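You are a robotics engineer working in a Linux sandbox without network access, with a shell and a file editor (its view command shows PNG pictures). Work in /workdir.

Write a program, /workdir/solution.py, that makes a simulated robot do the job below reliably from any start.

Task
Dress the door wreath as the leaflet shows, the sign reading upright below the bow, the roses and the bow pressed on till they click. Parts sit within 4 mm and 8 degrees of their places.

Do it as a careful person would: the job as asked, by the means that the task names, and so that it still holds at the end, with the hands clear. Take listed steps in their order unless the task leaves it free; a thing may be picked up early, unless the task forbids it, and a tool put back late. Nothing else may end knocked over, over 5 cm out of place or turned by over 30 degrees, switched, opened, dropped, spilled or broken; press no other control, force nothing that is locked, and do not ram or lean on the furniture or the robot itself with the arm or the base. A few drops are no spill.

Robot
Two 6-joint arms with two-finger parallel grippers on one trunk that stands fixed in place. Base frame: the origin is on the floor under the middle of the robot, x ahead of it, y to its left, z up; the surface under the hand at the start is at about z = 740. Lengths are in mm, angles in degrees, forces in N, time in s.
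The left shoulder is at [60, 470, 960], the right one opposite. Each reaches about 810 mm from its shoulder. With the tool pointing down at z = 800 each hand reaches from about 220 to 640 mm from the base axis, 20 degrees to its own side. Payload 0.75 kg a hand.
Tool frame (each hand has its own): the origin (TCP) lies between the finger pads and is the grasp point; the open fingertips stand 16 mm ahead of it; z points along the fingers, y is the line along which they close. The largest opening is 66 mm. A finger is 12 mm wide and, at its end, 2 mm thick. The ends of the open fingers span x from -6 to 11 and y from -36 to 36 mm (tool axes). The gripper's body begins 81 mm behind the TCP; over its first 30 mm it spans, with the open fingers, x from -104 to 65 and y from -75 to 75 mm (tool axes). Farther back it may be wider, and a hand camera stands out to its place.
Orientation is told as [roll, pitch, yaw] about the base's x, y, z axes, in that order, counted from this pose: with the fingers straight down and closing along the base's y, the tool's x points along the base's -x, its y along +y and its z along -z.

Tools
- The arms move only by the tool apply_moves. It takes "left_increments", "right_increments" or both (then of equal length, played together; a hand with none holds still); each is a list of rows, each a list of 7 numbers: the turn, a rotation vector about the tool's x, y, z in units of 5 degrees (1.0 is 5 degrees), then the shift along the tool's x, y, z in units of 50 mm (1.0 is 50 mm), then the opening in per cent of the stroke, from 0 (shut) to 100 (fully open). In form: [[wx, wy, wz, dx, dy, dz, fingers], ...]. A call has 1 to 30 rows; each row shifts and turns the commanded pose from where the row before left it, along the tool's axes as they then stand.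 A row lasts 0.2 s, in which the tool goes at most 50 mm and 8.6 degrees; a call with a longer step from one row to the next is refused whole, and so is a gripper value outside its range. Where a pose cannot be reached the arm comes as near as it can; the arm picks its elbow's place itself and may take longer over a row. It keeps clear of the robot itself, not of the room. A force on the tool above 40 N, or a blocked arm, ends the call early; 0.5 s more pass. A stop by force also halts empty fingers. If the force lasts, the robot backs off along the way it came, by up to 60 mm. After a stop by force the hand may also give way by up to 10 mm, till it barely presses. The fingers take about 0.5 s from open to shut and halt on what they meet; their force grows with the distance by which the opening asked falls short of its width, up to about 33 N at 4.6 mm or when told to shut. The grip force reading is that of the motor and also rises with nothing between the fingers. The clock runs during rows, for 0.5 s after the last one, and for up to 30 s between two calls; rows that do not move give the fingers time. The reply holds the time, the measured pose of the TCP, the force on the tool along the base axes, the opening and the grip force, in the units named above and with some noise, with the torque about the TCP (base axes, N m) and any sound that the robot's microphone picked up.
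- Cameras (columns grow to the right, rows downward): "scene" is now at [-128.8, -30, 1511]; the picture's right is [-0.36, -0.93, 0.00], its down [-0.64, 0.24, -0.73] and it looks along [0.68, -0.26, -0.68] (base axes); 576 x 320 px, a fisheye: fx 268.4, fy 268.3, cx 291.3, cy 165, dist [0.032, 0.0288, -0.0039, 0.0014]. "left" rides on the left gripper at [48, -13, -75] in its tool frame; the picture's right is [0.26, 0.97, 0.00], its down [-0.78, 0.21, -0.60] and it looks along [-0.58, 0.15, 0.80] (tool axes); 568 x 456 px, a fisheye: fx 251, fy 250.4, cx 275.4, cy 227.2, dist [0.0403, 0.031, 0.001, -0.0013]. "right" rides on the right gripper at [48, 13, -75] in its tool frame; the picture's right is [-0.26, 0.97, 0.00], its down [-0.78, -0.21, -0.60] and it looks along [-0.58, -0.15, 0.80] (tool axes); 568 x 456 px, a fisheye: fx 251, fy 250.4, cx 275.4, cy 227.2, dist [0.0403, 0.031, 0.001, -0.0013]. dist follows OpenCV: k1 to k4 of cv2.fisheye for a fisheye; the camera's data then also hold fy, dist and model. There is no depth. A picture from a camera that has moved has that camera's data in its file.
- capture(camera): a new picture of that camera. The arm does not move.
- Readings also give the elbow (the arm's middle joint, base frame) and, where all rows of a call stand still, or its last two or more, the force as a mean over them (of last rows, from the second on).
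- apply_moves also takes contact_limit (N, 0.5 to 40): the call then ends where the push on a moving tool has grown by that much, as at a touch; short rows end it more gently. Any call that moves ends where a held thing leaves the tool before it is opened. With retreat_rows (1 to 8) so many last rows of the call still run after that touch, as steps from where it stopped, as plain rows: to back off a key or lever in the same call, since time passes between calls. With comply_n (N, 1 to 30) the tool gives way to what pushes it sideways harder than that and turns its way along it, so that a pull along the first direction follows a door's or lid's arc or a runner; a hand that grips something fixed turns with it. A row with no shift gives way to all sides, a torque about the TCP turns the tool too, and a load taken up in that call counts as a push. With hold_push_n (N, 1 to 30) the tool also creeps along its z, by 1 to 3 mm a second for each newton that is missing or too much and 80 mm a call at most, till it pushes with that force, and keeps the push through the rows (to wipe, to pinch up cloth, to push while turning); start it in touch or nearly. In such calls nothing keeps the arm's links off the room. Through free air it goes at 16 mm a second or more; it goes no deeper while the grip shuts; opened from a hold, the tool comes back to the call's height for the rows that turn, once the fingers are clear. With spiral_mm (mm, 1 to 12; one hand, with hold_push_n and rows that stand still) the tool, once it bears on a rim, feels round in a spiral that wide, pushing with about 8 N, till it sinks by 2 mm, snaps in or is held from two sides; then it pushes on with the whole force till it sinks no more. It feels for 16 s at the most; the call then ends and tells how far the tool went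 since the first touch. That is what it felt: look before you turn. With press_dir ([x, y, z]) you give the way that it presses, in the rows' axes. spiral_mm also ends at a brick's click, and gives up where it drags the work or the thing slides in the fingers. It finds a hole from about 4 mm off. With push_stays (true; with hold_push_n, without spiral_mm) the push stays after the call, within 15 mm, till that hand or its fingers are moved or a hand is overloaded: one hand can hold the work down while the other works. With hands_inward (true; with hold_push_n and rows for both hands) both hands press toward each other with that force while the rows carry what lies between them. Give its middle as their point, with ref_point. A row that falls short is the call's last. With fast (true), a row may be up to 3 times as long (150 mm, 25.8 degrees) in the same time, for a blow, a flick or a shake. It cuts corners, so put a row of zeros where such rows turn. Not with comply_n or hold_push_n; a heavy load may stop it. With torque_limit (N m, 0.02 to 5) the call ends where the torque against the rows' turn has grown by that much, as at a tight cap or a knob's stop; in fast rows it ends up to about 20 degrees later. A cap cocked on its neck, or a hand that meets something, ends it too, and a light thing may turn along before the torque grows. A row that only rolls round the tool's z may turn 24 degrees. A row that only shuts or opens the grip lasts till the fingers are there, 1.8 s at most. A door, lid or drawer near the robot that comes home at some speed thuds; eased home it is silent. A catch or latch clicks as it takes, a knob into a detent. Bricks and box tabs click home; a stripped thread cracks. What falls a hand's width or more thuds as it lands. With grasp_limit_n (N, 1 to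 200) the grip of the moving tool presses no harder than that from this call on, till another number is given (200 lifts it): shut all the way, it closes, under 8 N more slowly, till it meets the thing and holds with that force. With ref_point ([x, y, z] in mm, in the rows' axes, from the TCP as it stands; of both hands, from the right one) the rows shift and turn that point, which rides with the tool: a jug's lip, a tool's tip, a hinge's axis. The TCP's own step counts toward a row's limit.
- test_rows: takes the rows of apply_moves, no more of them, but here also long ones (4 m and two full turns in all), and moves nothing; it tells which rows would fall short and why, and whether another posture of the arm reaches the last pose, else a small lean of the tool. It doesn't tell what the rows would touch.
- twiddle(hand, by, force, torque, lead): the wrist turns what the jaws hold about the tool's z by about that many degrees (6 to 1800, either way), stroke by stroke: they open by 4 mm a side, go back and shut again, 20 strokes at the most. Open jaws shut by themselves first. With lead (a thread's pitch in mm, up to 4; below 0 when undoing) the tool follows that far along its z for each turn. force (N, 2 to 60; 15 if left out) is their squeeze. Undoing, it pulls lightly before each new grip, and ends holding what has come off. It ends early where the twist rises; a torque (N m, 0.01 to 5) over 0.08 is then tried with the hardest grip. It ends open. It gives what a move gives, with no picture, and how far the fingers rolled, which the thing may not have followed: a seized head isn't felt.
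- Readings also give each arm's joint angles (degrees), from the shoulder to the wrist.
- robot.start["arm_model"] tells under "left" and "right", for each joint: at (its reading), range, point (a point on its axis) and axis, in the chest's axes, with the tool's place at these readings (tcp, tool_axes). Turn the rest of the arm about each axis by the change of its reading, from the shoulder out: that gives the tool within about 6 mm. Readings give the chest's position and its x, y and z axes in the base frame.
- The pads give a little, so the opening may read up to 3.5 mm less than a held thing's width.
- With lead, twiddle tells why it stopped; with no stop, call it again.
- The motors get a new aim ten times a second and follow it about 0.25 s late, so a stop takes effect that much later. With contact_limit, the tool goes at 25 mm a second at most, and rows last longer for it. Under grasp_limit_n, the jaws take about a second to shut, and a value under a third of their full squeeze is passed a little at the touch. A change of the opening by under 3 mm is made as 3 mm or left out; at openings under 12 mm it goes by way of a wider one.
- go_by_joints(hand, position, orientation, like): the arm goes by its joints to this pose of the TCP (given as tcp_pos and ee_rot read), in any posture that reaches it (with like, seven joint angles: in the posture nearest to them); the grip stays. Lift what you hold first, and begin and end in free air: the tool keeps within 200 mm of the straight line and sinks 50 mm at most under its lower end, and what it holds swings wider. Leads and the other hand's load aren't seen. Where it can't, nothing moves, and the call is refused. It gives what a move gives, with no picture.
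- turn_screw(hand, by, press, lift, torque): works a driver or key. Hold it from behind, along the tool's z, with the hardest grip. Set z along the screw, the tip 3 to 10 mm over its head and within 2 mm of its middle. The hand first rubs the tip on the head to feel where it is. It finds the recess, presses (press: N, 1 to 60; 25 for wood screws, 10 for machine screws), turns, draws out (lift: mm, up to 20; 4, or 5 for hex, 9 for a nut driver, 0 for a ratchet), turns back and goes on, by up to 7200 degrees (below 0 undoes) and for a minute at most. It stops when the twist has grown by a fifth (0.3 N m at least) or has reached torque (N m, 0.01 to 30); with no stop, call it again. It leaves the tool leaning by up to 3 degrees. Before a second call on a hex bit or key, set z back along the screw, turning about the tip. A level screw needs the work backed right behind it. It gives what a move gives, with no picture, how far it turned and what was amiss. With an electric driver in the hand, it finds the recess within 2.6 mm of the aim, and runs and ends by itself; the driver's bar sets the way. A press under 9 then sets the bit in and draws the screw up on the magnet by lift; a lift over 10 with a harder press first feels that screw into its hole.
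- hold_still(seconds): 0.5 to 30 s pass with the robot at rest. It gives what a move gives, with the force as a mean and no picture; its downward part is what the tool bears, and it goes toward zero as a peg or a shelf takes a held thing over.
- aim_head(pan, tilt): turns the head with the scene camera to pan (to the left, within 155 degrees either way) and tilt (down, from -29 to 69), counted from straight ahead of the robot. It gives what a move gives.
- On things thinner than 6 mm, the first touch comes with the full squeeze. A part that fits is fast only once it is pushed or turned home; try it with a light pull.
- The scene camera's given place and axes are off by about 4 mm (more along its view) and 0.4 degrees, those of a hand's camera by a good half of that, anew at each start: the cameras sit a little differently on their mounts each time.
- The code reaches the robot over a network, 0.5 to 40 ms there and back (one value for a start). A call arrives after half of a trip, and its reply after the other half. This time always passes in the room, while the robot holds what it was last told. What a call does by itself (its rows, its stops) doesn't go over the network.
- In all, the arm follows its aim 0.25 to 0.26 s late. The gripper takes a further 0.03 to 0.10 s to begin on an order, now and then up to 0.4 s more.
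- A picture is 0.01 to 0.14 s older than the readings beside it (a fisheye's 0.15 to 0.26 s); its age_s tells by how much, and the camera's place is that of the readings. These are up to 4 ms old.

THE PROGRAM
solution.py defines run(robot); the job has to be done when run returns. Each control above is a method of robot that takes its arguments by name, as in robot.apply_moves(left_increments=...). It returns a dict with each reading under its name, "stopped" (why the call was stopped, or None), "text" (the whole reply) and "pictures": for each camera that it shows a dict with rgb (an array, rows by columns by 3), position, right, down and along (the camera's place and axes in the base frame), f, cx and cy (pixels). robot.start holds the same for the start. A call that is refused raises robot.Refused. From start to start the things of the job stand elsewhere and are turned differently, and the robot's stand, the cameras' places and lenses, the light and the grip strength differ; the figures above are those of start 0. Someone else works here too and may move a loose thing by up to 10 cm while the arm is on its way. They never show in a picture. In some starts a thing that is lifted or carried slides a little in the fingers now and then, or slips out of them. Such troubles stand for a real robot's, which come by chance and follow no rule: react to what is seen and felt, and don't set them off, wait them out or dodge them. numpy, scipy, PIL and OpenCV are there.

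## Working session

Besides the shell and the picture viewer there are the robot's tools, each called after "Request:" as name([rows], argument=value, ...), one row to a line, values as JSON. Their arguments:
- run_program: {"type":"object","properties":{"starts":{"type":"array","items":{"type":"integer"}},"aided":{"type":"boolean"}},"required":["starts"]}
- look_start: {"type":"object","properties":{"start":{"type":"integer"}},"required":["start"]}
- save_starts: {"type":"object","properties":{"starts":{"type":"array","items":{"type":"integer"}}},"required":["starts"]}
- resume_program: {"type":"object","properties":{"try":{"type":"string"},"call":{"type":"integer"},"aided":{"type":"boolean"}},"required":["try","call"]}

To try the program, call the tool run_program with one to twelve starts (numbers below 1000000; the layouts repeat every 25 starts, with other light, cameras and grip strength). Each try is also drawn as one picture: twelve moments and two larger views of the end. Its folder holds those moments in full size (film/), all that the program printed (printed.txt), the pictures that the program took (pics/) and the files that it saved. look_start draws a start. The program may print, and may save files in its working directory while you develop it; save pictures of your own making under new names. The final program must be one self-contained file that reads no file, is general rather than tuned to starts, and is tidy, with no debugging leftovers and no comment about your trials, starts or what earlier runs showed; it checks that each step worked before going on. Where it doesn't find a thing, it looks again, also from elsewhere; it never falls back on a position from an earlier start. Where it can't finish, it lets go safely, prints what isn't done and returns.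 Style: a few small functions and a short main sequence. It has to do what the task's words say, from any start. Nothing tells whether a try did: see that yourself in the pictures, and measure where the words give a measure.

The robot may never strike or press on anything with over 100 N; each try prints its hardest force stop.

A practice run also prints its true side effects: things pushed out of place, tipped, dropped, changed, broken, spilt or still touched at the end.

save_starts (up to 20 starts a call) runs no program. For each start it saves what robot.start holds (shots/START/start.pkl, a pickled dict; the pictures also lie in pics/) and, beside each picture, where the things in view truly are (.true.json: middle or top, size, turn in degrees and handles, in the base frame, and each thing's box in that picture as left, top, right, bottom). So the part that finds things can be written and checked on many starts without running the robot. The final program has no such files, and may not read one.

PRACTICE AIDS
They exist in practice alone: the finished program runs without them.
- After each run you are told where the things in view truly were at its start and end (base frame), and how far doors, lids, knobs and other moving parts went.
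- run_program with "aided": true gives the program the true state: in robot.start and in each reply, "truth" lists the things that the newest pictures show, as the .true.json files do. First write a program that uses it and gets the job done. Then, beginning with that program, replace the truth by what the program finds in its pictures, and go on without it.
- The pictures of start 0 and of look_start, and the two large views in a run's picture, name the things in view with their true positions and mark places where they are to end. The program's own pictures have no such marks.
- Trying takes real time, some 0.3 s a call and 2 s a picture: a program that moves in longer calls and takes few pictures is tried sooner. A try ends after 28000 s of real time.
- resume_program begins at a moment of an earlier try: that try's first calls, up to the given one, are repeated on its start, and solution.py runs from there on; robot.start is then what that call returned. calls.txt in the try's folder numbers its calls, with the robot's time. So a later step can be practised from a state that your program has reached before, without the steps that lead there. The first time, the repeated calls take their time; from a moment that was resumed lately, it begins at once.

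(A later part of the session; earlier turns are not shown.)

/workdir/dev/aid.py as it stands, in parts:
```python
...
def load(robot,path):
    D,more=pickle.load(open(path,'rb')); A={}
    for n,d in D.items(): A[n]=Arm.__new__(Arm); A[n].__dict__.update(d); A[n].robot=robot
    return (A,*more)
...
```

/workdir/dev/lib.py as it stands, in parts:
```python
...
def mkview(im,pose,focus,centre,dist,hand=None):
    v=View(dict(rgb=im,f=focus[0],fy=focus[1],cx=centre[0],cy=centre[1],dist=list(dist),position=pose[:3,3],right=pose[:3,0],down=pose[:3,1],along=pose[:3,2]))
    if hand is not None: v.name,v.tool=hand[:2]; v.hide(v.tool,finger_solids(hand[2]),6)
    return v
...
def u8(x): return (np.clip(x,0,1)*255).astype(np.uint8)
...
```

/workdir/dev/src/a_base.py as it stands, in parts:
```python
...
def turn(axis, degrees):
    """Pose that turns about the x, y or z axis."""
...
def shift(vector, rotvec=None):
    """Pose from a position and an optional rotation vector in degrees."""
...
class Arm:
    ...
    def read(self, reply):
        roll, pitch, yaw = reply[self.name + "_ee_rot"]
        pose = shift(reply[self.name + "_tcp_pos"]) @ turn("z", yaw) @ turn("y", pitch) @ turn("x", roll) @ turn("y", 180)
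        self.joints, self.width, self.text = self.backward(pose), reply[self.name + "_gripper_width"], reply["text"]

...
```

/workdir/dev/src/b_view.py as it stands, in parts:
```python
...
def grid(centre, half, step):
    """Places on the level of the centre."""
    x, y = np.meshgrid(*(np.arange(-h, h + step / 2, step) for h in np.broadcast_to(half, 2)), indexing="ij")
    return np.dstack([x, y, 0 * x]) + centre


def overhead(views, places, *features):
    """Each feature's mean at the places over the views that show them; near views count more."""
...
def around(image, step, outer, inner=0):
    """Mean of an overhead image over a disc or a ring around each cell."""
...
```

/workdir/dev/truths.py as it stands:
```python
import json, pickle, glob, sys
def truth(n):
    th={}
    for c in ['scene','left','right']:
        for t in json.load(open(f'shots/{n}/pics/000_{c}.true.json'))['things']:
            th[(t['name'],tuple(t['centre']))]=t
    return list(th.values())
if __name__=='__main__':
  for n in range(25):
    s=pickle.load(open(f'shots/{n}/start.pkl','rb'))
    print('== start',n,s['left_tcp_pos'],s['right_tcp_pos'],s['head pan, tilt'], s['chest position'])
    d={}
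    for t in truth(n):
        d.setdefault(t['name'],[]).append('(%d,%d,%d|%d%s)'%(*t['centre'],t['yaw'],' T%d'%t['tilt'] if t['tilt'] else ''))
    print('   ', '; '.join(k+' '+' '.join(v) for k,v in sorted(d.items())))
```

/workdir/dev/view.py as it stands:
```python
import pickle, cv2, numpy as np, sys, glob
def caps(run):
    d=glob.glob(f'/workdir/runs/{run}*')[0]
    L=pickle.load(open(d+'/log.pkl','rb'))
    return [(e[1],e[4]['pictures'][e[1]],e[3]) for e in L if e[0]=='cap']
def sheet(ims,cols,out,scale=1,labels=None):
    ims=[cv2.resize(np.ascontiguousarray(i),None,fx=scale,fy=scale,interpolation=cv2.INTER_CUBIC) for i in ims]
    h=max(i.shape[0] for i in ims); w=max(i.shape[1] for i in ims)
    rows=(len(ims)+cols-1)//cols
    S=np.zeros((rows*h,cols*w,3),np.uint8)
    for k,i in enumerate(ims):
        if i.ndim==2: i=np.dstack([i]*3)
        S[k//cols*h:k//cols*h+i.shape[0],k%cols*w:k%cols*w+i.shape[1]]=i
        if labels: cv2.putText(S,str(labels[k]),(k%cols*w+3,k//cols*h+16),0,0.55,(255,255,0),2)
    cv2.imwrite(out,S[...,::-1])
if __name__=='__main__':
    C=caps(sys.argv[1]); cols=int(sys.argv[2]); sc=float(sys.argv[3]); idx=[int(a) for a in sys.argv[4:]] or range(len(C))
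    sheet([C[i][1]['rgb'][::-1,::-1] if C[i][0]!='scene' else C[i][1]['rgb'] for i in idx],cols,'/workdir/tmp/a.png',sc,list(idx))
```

Request:
run_program(starts=[0,1,2,3,4,5,6,7,8,9,10,11], aided=true)

```text
start 0: the program ran to its end; ended at 327 s after 248 calls; force stops 0; side effects: none; picture: runs/021_start0/film.png
truly, at the start (base frame, mm): vine ring middle [490.0, -70.0, 772.0], turned -90.0 degrees; leaf rosette middle [638.0, 267.0, 754.0], turned 117.0 degrees; leaf rosette middle [617.0, 141.0, 754.0], turned -65.0 degrees; leaf rosette middle [496.0, 292.0, 754.0], turned 13.0 degrees; leaf rosette middle [504.0, 144.0, 754.0], turned -15.0 degrees; welcome sign middle [380.0, 195.0, 761.0], turned -90.0 degrees; hanging loop middle [612.0, -270.0, 754.0], turned -90.0 degrees; red rose head middle [365.0, -260.0, 771.0], turned -90.0 degrees; red rose head middle [412.0, -381.0, 771.0], turned 167.0 degrees; red rose head middle [587.0, -456.0, 771.0], turned -92.0 degrees; red rose head middle [511.0, -537.0, 762.0], turned -33.0 degrees; white rose head middle [526.0, -352.0, 769.0], turned -52.0 degrees; white rose head middle [437.0, -257.0, 769.0], turned -11.0 degrees; white rose head middle [399.0, -524.0, 760.0], turned 123.0 degrees; gold bow middle [665.0, -381.0, 763.0], turned 179.0 degrees; wreath board middle [495.0, -70.0, 749.0], turned -90.0 degrees
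truly, at the end (base frame, mm): vine ring middle [490.0, -70.0, 772.0], turned -90.0 degrees; leaf rosette middle [638.0, 267.0, 754.0], turned 117.0 degrees; leaf rosette middle [617.0, 141.0, 754.0], turned -65.0 degrees; leaf rosette middle [496.0, 292.0, 754.0], turned 13.0 degrees; leaf rosette middle [504.0, 144.0, 754.0], turned -15.0 degrees; welcome sign middle [380.0, 195.0, 761.0], turned -90.0 degrees; hanging loop middle [612.0, -270.0, 754.0], turned -90.0 degrees; red rose head middle [365.0, -260.0, 771.0], turned -90.0 degrees; red rose head middle [412.0, -381.0, 771.0], turned 167.0 degrees; red rose head middle [587.0, -456.0, 771.0], turned -92.0 degrees; red rose head middle [511.0, -537.0, 762.0], turned -33.0 degrees; white rose head middle [526.0, -352.0, 769.0], turned -52.0 degrees; white rose head middle [437.0, -257.0, 769.0], turned -11.0 degrees; white rose head middle [399.0, -524.0, 760.0], turned 123.0 degrees; gold bow middle [665.0, -381.0, 763.0], turned 179.0 degrees; folded pink t-shirt middle [495.0, 475.0, 771.0], turned -89.0 degrees

start 1: the program ran to its end; ended at 315 s after 243 calls; force stops 0; side effects: none; picture: runs/021_start1/film.png
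truly, at the start (base frame, mm): vine ring middle [562.0, 23.0, 772.0], turned 4.0 degrees; leaf rosette middle [688.0, 370.0, 754.0], turned -157.0 degrees; leaf rosette middle [656.0, 238.0, 754.0], turned -65.0 degrees; leaf rosette middle [542.0, 359.0, 754.0], turned -40.0 degrees; leaf rosette middle [543.0, 241.0, 754.0], turned -15.0 degrees; welcome sign middle [419.0, 292.0, 761.0], turned -90.0 degrees; hanging loop middle [652.0, -173.0, 754.0], turned -90.0 degrees; red rose head middle [373.0, -3.0, 771.0], turned 155.0 degrees; red rose head middle [490.0, -248.0, 771.0], turned -90.0 degrees; red rose head middle [438.0, -428.0, 762.0], turned 168.0 degrees; red rose head middle [567.0, -266.0, 771.0], turned 92.0 degrees; white rose head middle [370.0, -236.0, 769.0], turned 0.0 degrees; white rose head middle [553.0, -152.0, 769.0], turned -96.0 degrees; white rose head middle [487.0, -333.0, 769.0], turned -90.0 degrees; gold bow middle [674.0, -387.0, 758.0], turned 64.0 degrees; wreath board middle [534.0, 27.0, 749.0], turned -90.0 degrees
truly, at the end (base frame, mm): vine ring middle [562.0, 23.0, 772.0], turned 4.0 degrees; leaf rosette middle [688.0, 370.0, 754.0], turned -157.0 degrees; leaf rosette middle [656.0, 238.0, 754.0], turned -65.0 degrees; leaf rosette middle [542.0, 359.0, 754.0], turned -40.0 degrees; leaf rosette middle [543.0, 241.0, 754.0], turned -15.0 degrees; welcome sign middle [419.0, 292.0, 761.0], turned -90.0 degrees; hanging loop middle [652.0, -173.0, 754.0], turned -90.0 degrees; red rose head middle [373.0, -3.0, 771.0], turned 155.0 degrees; red rose head middle [490.0, -248.0, 771.0], turned -90.0 degrees; red rose head middle [438.0, -428.0, 762.0], turned 168.0 degrees; red rose head middle [567.0, -266.0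, 771.0], turned 92.0 degrees; white rose head middle [370.0, -236.0, 769.0], turned 0.0 degrees; white rose head middle [480.0, -138.0, 766.0], turned -96.0 degrees; white rose head middle [487.0, -333.0, 769.0], turned -90.0 degrees; gold bow middle [674.0, -387.0, 758.0], turned 64.0 degrees; folded pink t-shirt middle [545.0, 575.0, 771.0], turned -89.0 degrees

start 2: the program ran to its end; ended at 340 s after 262 calls; force stops 0; side effects: none; picture: runs/021_start2/film.png
truly, at the start (base frame, mm): vine ring middle [490.0, -70.0, 772.0], turned -90.0 degrees; leaf rosette middle [632.0, 299.0, 754.0], turned 100.0 degrees; leaf rosette middle [617.0, 141.0, 754.0], turned -65.0 degrees; leaf rosette middle [502.0, 277.0, 754.0], turned -80.0 degrees; leaf rosette middle [504.0, 144.0, 754.0], turned -15.0 degrees; welcome sign middle [380.0, 195.0, 761.0], turned -90.0 degrees; hanging loop middle [612.0, -270.0, 754.0], turned -90.0 degrees; red rose head middle [365.0, -260.0, 771.0], turned -90.0 degrees; red rose head middle [450.0, -345.0, 771.0], turned -90.0 degrees; red rose head middle [322.0, -420.0, 771.0], turned -157.0 degrees; red rose head middle [566.0, -490.0, 759.0], turned 4.0 degrees; white rose head middle [534.0, -396.0, 769.0], turned 34.0 degrees; white rose head middle [463.0, -243.0, 769.0], turned -37.0 degrees; white rose head middle [393.0, -518.0, 760.0], turned -7.0 degrees; gold bow middle [724.0, -299.0, 754.0], turned 73.0 degrees; wreath board middle [495.0, -70.0, 749.0], turned -90.0 degrees
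truly, at the end (base frame, mm): vine ring middle [490.0, -70.0, 772.0], turned -90.0 degrees; leaf rosette middle [632.0, 299.0, 754.0], turned 100.0 degrees; leaf rosette middle [617.0, 141.0, 754.0], turned -65.0 degrees; leaf rosette middle [502.0, 277.0, 754.0], turned -80.0 degrees; leaf rosette middle [504.0, 144.0, 754.0], turned -15.0 degrees; welcome sign middle [380.0, 195.0, 761.0], turned -90.0 degrees; hanging loop middle [612.0, -270.0, 754.0], turned -90.0 degrees; red rose head middle [365.0, -260.0, 771.0], turned -90.0 degrees; red rose head middle [450.0, -345.0, 771.0], turned -90.0 degrees; red rose head middle [322.0, -420.0, 771.0], turned -157.0 degrees; red rose head middle [566.0, -490.0, 759.0], turned 4.0 degrees; white rose head middle [534.0, -396.0, 769.0], turned 34.0 degrees; white rose head middle [463.0, -243.0, 769.0], turned -37.0 degrees; white rose head middle [393.0, -518.0, 760.0], turned -7.0 degrees; gold bow middle [724.0, -299.0, 754.0], turned 73.0 degrees; folded pink t-shirt middle [495.0, 475.0, 771.0], turned -89.0 degrees

start 3: the program ran to its end; ended at 319 s after 245 calls; force stops 0; side effects: none; picture: runs/021_start3/film.png
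truly, at the start (base frame, mm): vine ring middle [490.0, 80.0, 772.0], turned -90.0 degrees; leaf rosette middle [668.0, 433.0, 754.0], turned 80.0 degrees; leaf rosette middle [640.0, 305.0, 754.0], turned -126.0 degrees; leaf rosette middle [487.0, 436.0, 754.0], turned -106.0 degrees; leaf rosette middle [504.0, 294.0, 754.0], turned -15.0 degrees; welcome sign middle [380.0, 345.0, 761.0], turned -90.0 degrees; hanging loop middle [612.0, -120.0, 754.0], turned -90.0 degrees; red rose head middle [365.0, -110.0, 771.0], turned -90.0 degrees; red rose head middle [473.0, -193.0, 771.0], turned -21.0 degrees; red rose head middle [343.0, -231.0, 771.0], turned 87.0 degrees; red rose head middle [593.0, -405.0, 762.0], turned 6.0 degrees; white rose head middle [440.0, -417.0, 760.0], turned 34.0 degrees; white rose head middle [513.0, -99.0, 769.0], turned 55.0 degrees; white rose head middle [447.0, -280.0, 769.0], turned -90.0 degrees; gold bow middle [649.0, -258.0, 763.0], turned 45.0 degrees; wreath board middle [495.0, 80.0, 749.0], turned -90.0 degrees
truly, at the end (base frame, mm): vine ring middle [490.0, 80.0, 772.0], turned -90.0 degrees; leaf rosette middle [668.0, 433.0, 754.0], turned 80.0 degrees; leaf rosette middle [640.0, 305.0, 754.0], turned -126.0 degrees; leaf rosette middle [487.0, 436.0, 754.0], turned -106.0 degrees; leaf rosette middle [504.0, 294.0, 754.0], turned -15.0 degrees; welcome sign middle [380.0, 345.0, 761.0], turned -90.0 degrees; hanging loop middle [612.0, -120.0, 754.0], turned -90.0 degrees; red rose head middle [365.0, -110.0, 771.0], turned -90.0 degrees; red rose head middle [473.0, -193.0, 771.0], turned -21.0 degrees; red rose head middle [343.0, -231.0, 771.0], turned 87.0 degrees; red rose head middle [593.0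, -405.0, 762.0], turned 6.0 degrees; white rose head middle [440.0, -417.0, 760.0], turned 34.0 degrees; white rose head middle [513.0, -99.0, 769.0], turned 55.0 degrees; white rose head middle [447.0, -280.0, 769.0], turned -90.0 degrees; gold bow middle [649.0, -258.0, 763.0], turned 45.0 degrees; folded pink t-shirt middle [495.0, 625.0, 771.0], turned -89.0 degrees

start 4: the program ran to its end; ended at 314 s after 245 calls; force stops 0; side effects: none; picture: runs/021_start4/film.png
truly, at the start (base frame, mm): vine ring middle [533.0, -64.0, 772.0], turned -91.0 degrees; leaf rosette middle [677.0, 284.0, 754.0], turned 16.0 degrees; leaf rosette middle [675.0, 131.0, 754.0], turned -63.0 degrees; leaf rosette middle [550.0, 268.0, 754.0], turned -41.0 degrees; leaf rosette middle [549.0, 149.0, 754.0], turned -16.0 degrees; welcome sign middle [426.0, 202.0, 761.0], turned -91.0 degrees; hanging loop middle [652.0, -266.0, 754.0], turned -91.0 degrees; red rose head middle [419.0, -252.0, 771.0], turned -145.0 degrees; red rose head middle [503.0, -523.0, 762.0], turned -49.0 degrees; red rose head middle [372.0, -431.0, 771.0], turned 92.0 degrees; red rose head middle [563.0, -363.0, 771.0], turned -5.0 degrees; white rose head middle [384.0, -365.0, 769.0], turned -3.0 degrees; white rose head middle [563.0, -274.0, 769.0], turned 49.0 degrees; white rose head middle [452.0, -423.0, 769.0], turned -166.0 degrees; gold bow middle [704.0, -458.0, 763.0], turned 64.0 degrees; wreath board middle [538.0, -65.0, 749.0], turned -91.0 degrees
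truly, at the end (base frame, mm): vine ring middle [533.0, -64.0, 772.0], turned -91.0 degrees; leaf rosette middle [677.0, 284.0, 754.0], turned 16.0 degrees; leaf rosette middle [675.0, 131.0, 754.0], turned -63.0 degrees; leaf rosette middle [550.0, 268.0, 754.0], turned -41.0 degrees; leaf rosette middle [549.0, 149.0, 754.0], turned -16.0 degrees; welcome sign middle [426.0, 202.0, 761.0], turned -91.0 degrees; hanging loop middle [652.0, -266.0, 754.0], turned -91.0 degrees; red rose head middle [419.0, -252.0, 771.0], turned -145.0 degrees; red rose head middle [503.0, -523.0, 762.0], turned -49.0 degrees; red rose head middle [372.0, -431.0, 771.0], turned 92.0 degrees; red rose head middle [563.0, -363.0, 771.0], turned -5.0 degrees; white rose head middle [384.0, -365.0, 769.0], turned -3.0 degrees; white rose head middle [563.0, -274.0, 769.0], turned 49.0 degrees; white rose head middle [452.0, -423.0, 769.0], turned -166.0 degrees; gold bow middle [704.0, -458.0, 763.0], turned 64.0 degrees; folded pink t-shirt middle [545.0, 475.0, 771.0], turned -89.0 degrees

start 5: the program ran to its end; ended at 337 s after 260 calls; force stops 0; side effects: none; picture: runs/021_start5/film.png
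truly, at the start (base frame, mm): vine ring middle [413.0, 27.0, 772.0], turned -95.0 degrees; leaf rosette middle [656.0, 193.0, 754.0], turned 3.0 degrees; leaf rosette middle [617.0, -11.0, 754.0], turned -100.0 degrees; leaf rosette middle [503.0, 362.0, 754.0], turned -40.0 degrees; leaf rosette middle [504.0, 244.0, 754.0], turned -15.0 degrees; welcome sign middle [380.0, 295.0, 761.0], turned -90.0 degrees; hanging loop middle [609.0, -132.0, 754.0], turned -71.0 degrees; red rose head middle [365.0, -160.0, 771.0], turned -90.0 degrees; red rose head middle [460.0, -235.0, 771.0], turned 105.0 degrees; red rose head middle [324.0, -351.0, 771.0], turned 156.0 degrees; red rose head middle [583.0, -390.0, 759.0], turned 66.0 degrees; white rose head middle [365.0, -245.0, 769.0], turned -90.0 degrees; white rose head middle [496.0, -156.0, 769.0], turned 101.0 degrees; white rose head middle [416.0, -418.0, 760.0], turned 135.0 degrees; gold bow middle [621.0, -275.0, 763.0], turned -36.0 degrees; wreath board middle [495.0, 30.0, 749.0], turned -90.0 degrees
truly, at the end (base frame, mm): vine ring middle [413.0, 27.0, 772.0], turned -95.0 degrees; leaf rosette middle [656.0, 193.0, 754.0], turned 3.0 degrees; leaf rosette middle [617.0, -11.0, 754.0], turned -100.0 degrees; leaf rosette middle [503.0, 362.0, 754.0], turned -40.0 degrees; leaf rosette middle [504.0, 244.0, 754.0], turned -15.0 degrees; welcome sign middle [380.0, 295.0, 761.0], turned -90.0 degrees; hanging loop middle [609.0, -132.0, 754.0], turned -71.0 degrees; red rose head middle [365.0, -160.0, 771.0], turned -90.0 degrees; red rose head middle [460.0, -235.0, 771.0], turned 105.0 degrees; red rose head middle [324.0, -351.0, 771.0], turned 156.0 degrees; red rose head middle [583.0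, -390.0, 759.0], turned 66.0 degrees; white rose head middle [365.0, -245.0, 769.0], turned -90.0 degrees; white rose head middle [496.0, -156.0, 769.0], turned 101.0 degrees; white rose head middle [416.0, -418.0, 760.0], turned 135.0 degrees; gold bow middle [621.0, -275.0, 763.0], turned -36.0 degrees; folded pink t-shirt middle [495.0, 575.0, 771.0], turned -89.0 degrees

start 6: the program ran to its end; ended at 338 s after 260 calls; force stops 0; side effects: none; picture: runs/021_start6/film.png
truly, at the start (base frame, mm): vine ring middle [440.0, 80.0, 772.0], turned -90.0 degrees; leaf rosette middle [565.0, 411.0, 754.0], turned -90.0 degrees; leaf rosette middle [591.0, 298.0, 754.0], turned 119.0 degrees; leaf rosette middle [453.0, 412.0, 754.0], turned -40.0 degrees; leaf rosette middle [454.0, 294.0, 754.0], turned -15.0 degrees; welcome sign middle [330.0, 345.0, 761.0], turned -90.0 degrees; hanging loop middle [562.0, -120.0, 754.0], turned -90.0 degrees; red rose head middle [619.0, -24.0, 771.0], turned 59.0 degrees; red rose head middle [400.0, -195.0, 771.0], turned -90.0 degrees; red rose head middle [301.0, -263.0, 771.0], turned 124.0 degrees; red rose head middle [541.0, -340.0, 759.0], turned -6.0 degrees; white rose head middle [286.0, -398.0, 760.0], turned 97.0 degrees; white rose head middle [463.0, -117.0, 769.0], turned 155.0 degrees; white rose head middle [395.0, -366.0, 760.0], turned -16.0 degrees; gold bow middle [667.0, -282.0, 754.0], turned -167.0 degrees; wreath board middle [445.0, 80.0, 749.0], turned -90.0 degrees
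truly, at the end (base frame, mm): vine ring middle [440.0, 80.0, 772.0], turned -90.0 degrees; leaf rosette middle [565.0, 411.0, 754.0], turned -90.0 degrees; leaf rosette middle [591.0, 298.0, 754.0], turned 119.0 degrees; leaf rosette middle [453.0, 412.0, 754.0], turned -40.0 degrees; leaf rosette middle [454.0, 294.0, 754.0], turned -15.0 degrees; welcome sign middle [330.0, 345.0, 761.0], turned -90.0 degrees; hanging loop middle [562.0, -120.0, 754.0], turned -90.0 degrees; red rose head middle [619.0, -24.0, 771.0], turned 59.0 degrees; red rose head middle [400.0, -195.0, 771.0], turned -90.0 degrees; red rose head middle [301.0, -263.0, 771.0], turned 124.0 degrees; red rose head middle [541.0, -340.0, 759.0], turned -6.0 degrees; white rose head middle [286.0, -398.0, 760.0], turned 97.0 degrees; white rose head middle [463.0, -117.0, 769.0], turned 155.0 degrees; white rose head middle [395.0, -366.0, 760.0], turned -16.0 degrees; gold bow middle [667.0, -282.0, 754.0], turned -167.0 degrees; folded pink t-shirt middle [445.0, 625.0, 771.0], turned -89.0 degrees

start 7: the program ran to its end; ended at 323 s after 248 calls; force stops 0; side effects: none; picture: runs/021_start7/film.png
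truly, at the start (base frame, mm): vine ring middle [490.0, 30.0, 772.0], turned -90.0 degrees; leaf rosette middle [640.0, 388.0, 754.0], turned 120.0 degrees; leaf rosette middle [638.0, 245.0, 754.0], turned 99.0 degrees; leaf rosette middle [503.0, 362.0, 754.0], turned -40.0 degrees; leaf rosette middle [504.0, 244.0, 754.0], turned -15.0 degrees; welcome sign middle [380.0, 295.0, 761.0], turned -90.0 degrees; hanging loop middle [612.0, -170.0, 754.0], turned -90.0 degrees; red rose head middle [343.0, -170.0, 771.0], turned 90.0 degrees; red rose head middle [402.0, -406.0, 762.0], turned 89.0 degrees; red rose head middle [331.0, -318.0, 771.0], turned 75.0 degrees; red rose head middle [455.0, -228.0, 771.0], turned -13.0 degrees; white rose head middle [548.0, -330.0, 769.0], turned -108.0 degrees; white rose head middle [503.0, -138.0, 769.0], turned 54.0 degrees; white rose head middle [447.0, -330.0, 769.0], turned -90.0 degrees; gold bow middle [654.0, -273.0, 763.0], turned -58.0 degrees; wreath board middle [495.0, 30.0, 749.0], turned -90.0 degrees
truly, at the end (base frame, mm): vine ring middle [490.0, 30.0, 772.0], turned -90.0 degrees; leaf rosette middle [640.0, 388.0, 754.0], turned 120.0 degrees; leaf rosette middle [638.0, 245.0, 754.0], turned 99.0 degrees; leaf rosette middle [503.0, 362.0, 754.0], turned -40.0 degrees; leaf rosette middle [504.0, 244.0, 754.0], turned -15.0 degrees; welcome sign middle [380.0, 295.0, 761.0], turned -90.0 degrees; hanging loop middle [612.0, -170.0, 754.0], turned -90.0 degrees; red rose head middle [343.0, -170.0, 771.0], turned 90.0 degrees; red rose head middle [402.0, -406.0, 762.0], turned 89.0 degrees; red rose head middle [331.0, -318.0, 771.0], turned 75.0 degrees; red rose head middle [455.0, -228.0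, 771.0], turned -13.0 degrees; white rose head middle [548.0, -330.0, 769.0], turned -108.0 degrees; white rose head middle [503.0, -138.0, 769.0], turned 54.0 degrees; white rose head middle [447.0, -330.0, 769.0], turned -90.0 degrees; gold bow middle [654.0, -273.0, 763.0], turned -58.0 degrees; folded pink t-shirt middle [495.0, 575.0, 771.0], turned -89.0 degrees

start 8: the program ran to its end; ended at 322 s after 248 calls; force stops 0; side effects: none; picture: runs/021_start8/film.png
truly, at the start (base frame, mm): vine ring middle [490.0, 38.0, 772.0], turned -87.0 degrees; leaf rosette middle [651.0, 393.0, 754.0], turned -180.0 degrees; leaf rosette middle [646.0, 262.0, 754.0], turned -2.0 degrees; leaf rosette middle [477.0, 391.0, 754.0], turned 81.0 degrees; leaf rosette middle [535.0, 283.0, 754.0], turned -178.0 degrees; welcome sign middle [368.0, 298.0, 761.0], turned -87.0 degrees; hanging loop middle [611.0, -139.0, 754.0], turned 125.0 degrees; red rose head middle [341.0, -150.0, 771.0], turned 173.0 degrees; red rose head middle [432.0, -421.0, 762.0], turned 161.0 degrees; red rose head middle [338.0, -474.0, 762.0], turned -106.0 degrees; red rose head middle [552.0, -273.0, 771.0], turned -88.0 degrees; white rose head middle [342.0, -256.0, 769.0], turned 67.0 degrees; white rose head middle [502.0, -168.0, 769.0], turned -21.0 degrees; white rose head middle [412.0, -242.0, 769.0], turned 92.0 degrees; gold bow middle [656.0, -304.0, 763.0], turned 74.0 degrees; wreath board middle [495.0, 38.0, 749.0], turned -87.0 degrees
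truly, at the end (base frame, mm): vine ring middle [490.0, 38.0, 772.0], turned -87.0 degrees; leaf rosette middle [651.0, 393.0, 754.0], turned -180.0 degrees; leaf rosette middle [646.0, 262.0, 754.0], turned -2.0 degrees; leaf rosette middle [477.0, 391.0, 754.0], turned 81.0 degrees; leaf rosette middle [535.0, 283.0, 754.0], turned -178.0 degrees; welcome sign middle [368.0, 298.0, 761.0], turned -87.0 degrees; hanging loop middle [611.0, -139.0, 754.0], turned 125.0 degrees; red rose head middle [341.0, -150.0, 771.0], turned 173.0 degrees; red rose head middle [432.0, -421.0, 762.0], turned 161.0 degrees; red rose head middle [338.0, -474.0, 762.0], turned -106.0 degrees; red rose head middle [552.0, -273.0, 771.0], turned -88.0 degrees; white rose head middle [342.0, -256.0, 769.0], turned 67.0 degrees; white rose head middle [502.0, -168.0, 769.0], turned -21.0 degrees; white rose head middle [412.0, -242.0, 769.0], turned 92.0 degrees; gold bow middle [656.0, -304.0, 763.0], turned 74.0 degrees; folded pink t-shirt middle [495.0, 576.0, 771.0], turned -89.0 degrees

start 9: the program ran to its end; ended at 320 s after 247 calls; force stops 0; side effects: none; picture: runs/021_start9/film.png
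truly, at the start (base frame, mm): vine ring middle [490.0, -20.0, 772.0], turned -90.0 degrees; leaf rosette middle [730.0, 349.0, 745.0], turned 101.0 degrees; leaf rosette middle [617.0, 191.0, 754.0], turned -65.0 degrees; leaf rosette middle [485.0, 319.0, 754.0], turned -79.0 degrees; leaf rosette middle [504.0, 194.0, 754.0], turned -15.0 degrees; welcome sign middle [380.0, 245.0, 761.0], turned -90.0 degrees; hanging loop middle [612.0, -220.0, 754.0], turned -90.0 degrees; red rose head middle [365.0, -210.0, 771.0], turned -90.0 degrees; red rose head middle [408.0, -306.0, 771.0], turned -15.0 degrees; red rose head middle [365.0, -380.0, 771.0], turned -90.0 degrees; red rose head middle [531.0, -295.0, 771.0], turned -55.0 degrees; white rose head middle [537.0, -392.0, 769.0], turned -41.0 degrees; white rose head middle [436.0, -224.0, 769.0], turned 175.0 degrees; white rose head middle [438.0, -470.0, 760.0], turned 87.0 degrees; gold bow middle [708.0, -326.0, 754.0], turned -148.0 degrees; wreath board middle [495.0, -20.0, 749.0], turned -90.0 degrees
truly, at the end (base frame, mm): vine ring middle [490.0, -20.0, 772.0], turned -90.0 degrees; leaf rosette middle [730.0, 349.0, 745.0], turned 101.0 degrees; leaf rosette middle [617.0, 191.0, 754.0], turned -65.0 degrees; leaf rosette middle [485.0, 319.0, 754.0], turned -79.0 degrees; leaf rosette middle [504.0, 194.0, 754.0], turned -15.0 degrees; welcome sign middle [380.0, 245.0, 761.0], turned -90.0 degrees; hanging loop middle [612.0, -220.0, 754.0], turned -90.0 degrees; red rose head middle [365.0, -210.0, 771.0], turned -90.0 degrees; red rose head middle [408.0, -306.0, 771.0], turned -15.0 degrees; red rose head middle [365.0, -380.0, 771.0], turned -90.0 degrees; red rose head middle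 [531.0, -295.0, 771.0], turned -55.0 degrees; white rose head middle [537.0, -392.0, 769.0], turned -41.0 degrees; white rose head middle [436.0, -224.0, 769.0], turned 175.0 degrees; white rose head middle [438.0, -470.0, 760.0], turned 87.0 degrees; gold bow middle [708.0, -326.0, 754.0], turned -148.0 degrees; folded pink t-shirt middle [495.0, 525.0, 771.0], turned -89.0 degrees

start 10: the program ran to its end; ended at 330 s after 251 calls; force stops 0; side effects: none; picture: runs/021_start10/film.png
truly, at the start (base frame, mm): vine ring middle [490.0, -20.0, 772.0], turned -90.0 degrees; leaf rosette middle [667.0, 330.0, 754.0], turned -45.0 degrees; leaf rosette middle [617.0, 191.0, 754.0], turned -65.0 degrees; leaf rosette middle [525.0, 341.0, 754.0], turned 14.0 degrees; leaf rosette middle [504.0, 194.0, 754.0], turned -15.0 degrees; welcome sign middle [380.0, 245.0, 761.0], turned -90.0 degrees; hanging loop middle [612.0, -220.0, 754.0], turned -90.0 degrees; red rose head middle [325.0, -141.0, 771.0], turned -179.0 degrees; red rose head middle [372.0, -472.0, 762.0], turned -29.0 degrees; red rose head middle [365.0, -380.0, 771.0], turned -90.0 degrees; red rose head middle [539.0, -331.0, 771.0], turned -7.0 degrees; white rose head middle [343.0, -241.0, 769.0], turned -148.0 degrees; white rose head middle [514.0, -204.0, 769.0], turned -173.0 degrees; white rose head middle [472.0, -472.0, 760.0], turned 89.0 degrees; gold bow middle [662.0, -395.0, 763.0], turned -99.0 degrees; wreath board middle [495.0, -20.0, 749.0], turned -90.0 degrees
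truly, at the end (base frame, mm): vine ring middle [490.0, -20.0, 772.0], turned -90.0 degrees; leaf rosette middle [667.0, 330.0, 754.0], turned -45.0 degrees; leaf rosette middle [617.0, 191.0, 754.0], turned -65.0 degrees; leaf rosette middle [525.0, 341.0, 754.0], turned 14.0 degrees; leaf rosette middle [504.0, 194.0, 754.0], turned -15.0 degrees; welcome sign middle [380.0, 245.0, 761.0], turned -90.0 degrees; hanging loop middle [612.0, -220.0, 754.0], turned -90.0 degrees; red rose head middle [325.0, -141.0, 771.0], turned -179.0 degrees; red rose head middle [372.0, -472.0, 762.0], turned -29.0 degrees; red rose head middle [365.0, -380.0, 771.0], turned -90.0 degrees; red rose head middle [539.0, -331.0, 771.0], turned -7.0 degrees; white rose head middle [349.0, -309.0, 766.0], turned -151.0 degrees; white rose head middle [514.0, -204.0, 769.0], turned -173.0 degrees; white rose head middle [472.0, -472.0, 760.0], turned 89.0 degrees; gold bow middle [662.0, -395.0, 763.0], turned -99.0 degrees; folded pink t-shirt middle [495.0, 525.0, 771.0], turned -89.0 degrees

start 11: the program ran to its end; ended at 333 s after 259 calls; force stops 0; side effects: none; picture: runs/021_start11/film.png
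truly, at the start (base frame, mm): vine ring middle [448.0, -31.0, 772.0], turned -89.0 degrees; leaf rosette middle [630.0, 233.0, 754.0], turned -149.0 degrees; leaf rosette middle [644.0, 74.0, 754.0], turned 40.0 degrees; leaf rosette middle [481.0, 344.0, 754.0], turned 70.0 degrees; leaf rosette middle [504.0, 194.0, 754.0], turned -15.0 degrees; welcome sign middle [380.0, 245.0, 761.0], turned -90.0 degrees; hanging loop middle [612.0, -220.0, 754.0], turned -90.0 degrees; red rose head middle [386.0, -208.0, 771.0], turned -177.0 degrees; red rose head middle [410.0, -471.0, 762.0], turned 15.0 degrees; red rose head middle [295.0, -411.0, 759.0], turned 160.0 degrees; red rose head middle [573.0, -490.0, 762.0], turned -12.0 degrees; white rose head middle [456.0, -284.0, 769.0], turned -130.0 degrees; white rose head middle [473.0, -209.0, 769.0], turned 93.0 degrees; white rose head middle [471.0, -372.0, 769.0], turned -90.0 degrees; gold bow middle [764.0, -366.0, 754.0], turned 23.0 degrees; wreath board middle [495.0, -20.0, 749.0], turned -90.0 degrees
truly, at the end (base frame, mm): vine ring middle [448.0, -31.0, 772.0], turned -89.0 degrees; leaf rosette middle [630.0, 233.0, 754.0], turned -149.0 degrees; leaf rosette middle [644.0, 74.0, 754.0], turned 40.0 degrees; leaf rosette middle [481.0, 344.0, 754.0], turned 70.0 degrees; leaf rosette middle [504.0, 194.0, 754.0], turned -15.0 degrees; welcome sign middle [380.0, 245.0, 761.0], turned -90.0 degrees; hanging loop middle [612.0, -220.0, 754.0], turned -90.0 degrees; red rose head middle [386.0, -208.0, 771.0], turned -177.0 degrees; red rose head middle [410.0, -471.0, 762.0], turned 15.0 degrees; red rose head middle [295.0, -411.0, 759.0], turned 160.0 degrees; red rose head middle [573.0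, -490.0, 762.0], turned -12.0 degrees; white rose head middle [456.0, -284.0, 769.0], turned -130.0 degrees; white rose head middle [473.0, -209.0, 769.0], turned 93.0 degrees; white rose head middle [471.0, -372.0, 769.0], turned -90.0 degrees; gold bow middle [764.0, -366.0, 754.0], turned 23.0 degrees; folded pink t-shirt middle [495.0, 525.0, 771.0], turned -89.0 degrees
```

```bash
cd /workdir; cat runs/021_start{1,4,5}/notes.txt | cut -c1-330; cat >> dev/lib.py <<'E'
def data2(n,tag='021'):
    o=pickle.load(open(f'/workdir/runs/{tag}_start{n}/views.pkl','rb'))
    T={}
    for a,V in o['survey'].items():
        for p,tr in V:
            for t in tr: T[t['name'],tuple(t['centre'])]=t
    return dict(scene=mkview(*o['scene'][0]),truth=list(T.values()),survey={a:[mkview(*p) for p,_ in V] for a,V in o['survey'].items()},close=[(t,V) for t,V in o['close']],cal=o['cal'],start=o['start'])
def tboard(n):
    b=[t for t in truth0(n%25) if 'board' in t['name']][0]; return shift(b['centre'])@turn('z',b['yaw']+90)
E
cat > tmp/det.py <<'E'
exec(open('/workdir/dev/lib.py').read())
ims=[]
for n in(1,4,5,6,10,11):
    D=data2(n); V=D['survey']['right']; b=tboard(n)[:3,3]
    P=grid([b[0]+40,b[1]-210,768],(300,390),2); nov,go,gy,re,wa=overhead(V,P,novelty,goldness,greyness,redness,warmth)
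    P2=grid([b[0]+40,b[1]-210,752],(300,390),2); nov2,gr=overhead(V,P2,novelty,greenness)
    f=lambda x:u8(x)[::-1,::-1]
    col=overhead(V,P,lambda c:c[...,0],lambda c:c[...,1],lambda c:c[...,2])
    ims+=[f(np.dstack(col)),f(np.dstack([re,nov,nov*gy])),f(np.dstack([nov2,gr,go])),f(np.dstack([2*(around(nov2,2,25,19)-around(nov2,2,14)-around(nov2,2,38,30)),around(nov*gy,2,18),around(nov*wa,2,28)]))]
sheet(ims,4,'tmp/a.png',1)
E
python3 tmp/det.py
```

```text
[44] left scene [561.  27. 775.] 0.18460690515154946 truth [562.0, 23.0, 772.0] cal [564.83  25.71 775.  ] [ 1.16  0.5  -0.57 -3.69  0.01 -0.22 -1.11 -0.23  1.12 -0.04  0.12  0.1  -0.09 -0.26 -0.07] [0.6  0.64 0.59 0.58 0.52 0.58 0.58 0.62 0.6 ]
[84] right scene [561.  27. 775.] 0.18296969650312134 truth [562.0, 23.0, 772.0] cal [570.41  36.64 775.  ] [-0.04  1.47 -2.67  3.3  -2.27 -0.87 -3.73 -0.14  1.54  0.31  0.17  0.09 -0.03 -0.43 -0.  ] [0.51 0.48 0.44 0.34 0.52 0.52 0.52 0.45 0.5 ]
[0] real time 238.7246572971344 cpu 9.115678325
[44] left scene [531. -63. 775.] 0.1914947496040651 truth [533.0, -64.0, 772.0] cal [534.47 -66.98 775.  ] [ 0.17  0.14 -0.24  0.48 -1.27  1.09 -4.91  2.4   4.68  0.01  0.14  0.07 -0.11 -0.26 -0.04] [0.64 0.68 0.66 0.64 0.6  0.63 0.64 0.62 0.65]
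[88] right scene [531. -63. 775.] 0.18853617323433397 truth [533.0, -64.0, 772.0] cal [530.07 -64.76 775.  ] [ 0.6   0.48 -0.58 -1.91  1.32  3.35 -0.07  1.51  0.89  0.12  0.02  0.02 -0.14 -0.04  0.04] [0.64 0.63 0.59 0.59 0.61 0.63 0.67 0.66 0.64]
[0] real time 247.45098495483398 cpu 8.286950315
[46] left scene [411.  27. 775.] 0.20974644656281297 truth [413.0, 27.0, 772.0] cal [408.73  29.73 775.  ] [-0.2  -0.4   0.46 -0.29  1.69 -2.41  1.22  1.99 -2.23 -0.28 -0.03 -0.04 -0.04 -0.33 -0.34] [0.64 0.69 0.61 0.65 0.64 0.61 0.65 0.67 0.64]
[88] right scene [408.  27. 775.] 0.2104355190865446 truth [413.0, 27.0, 772.0] cal [410.61  29.87 775.  ] [ 0.23 -0.2   0.22  1.03 -0.9  -2.75 -1.44  0.24  0.73 -0.19  0.08  0.01  0.05  0.11  0.03] [0.69 0.69 0.63 0.65 0.6  0.68 0.69 0.7  0.68]
[0] real time 257.70913100242615 cpu 8.970099366
```

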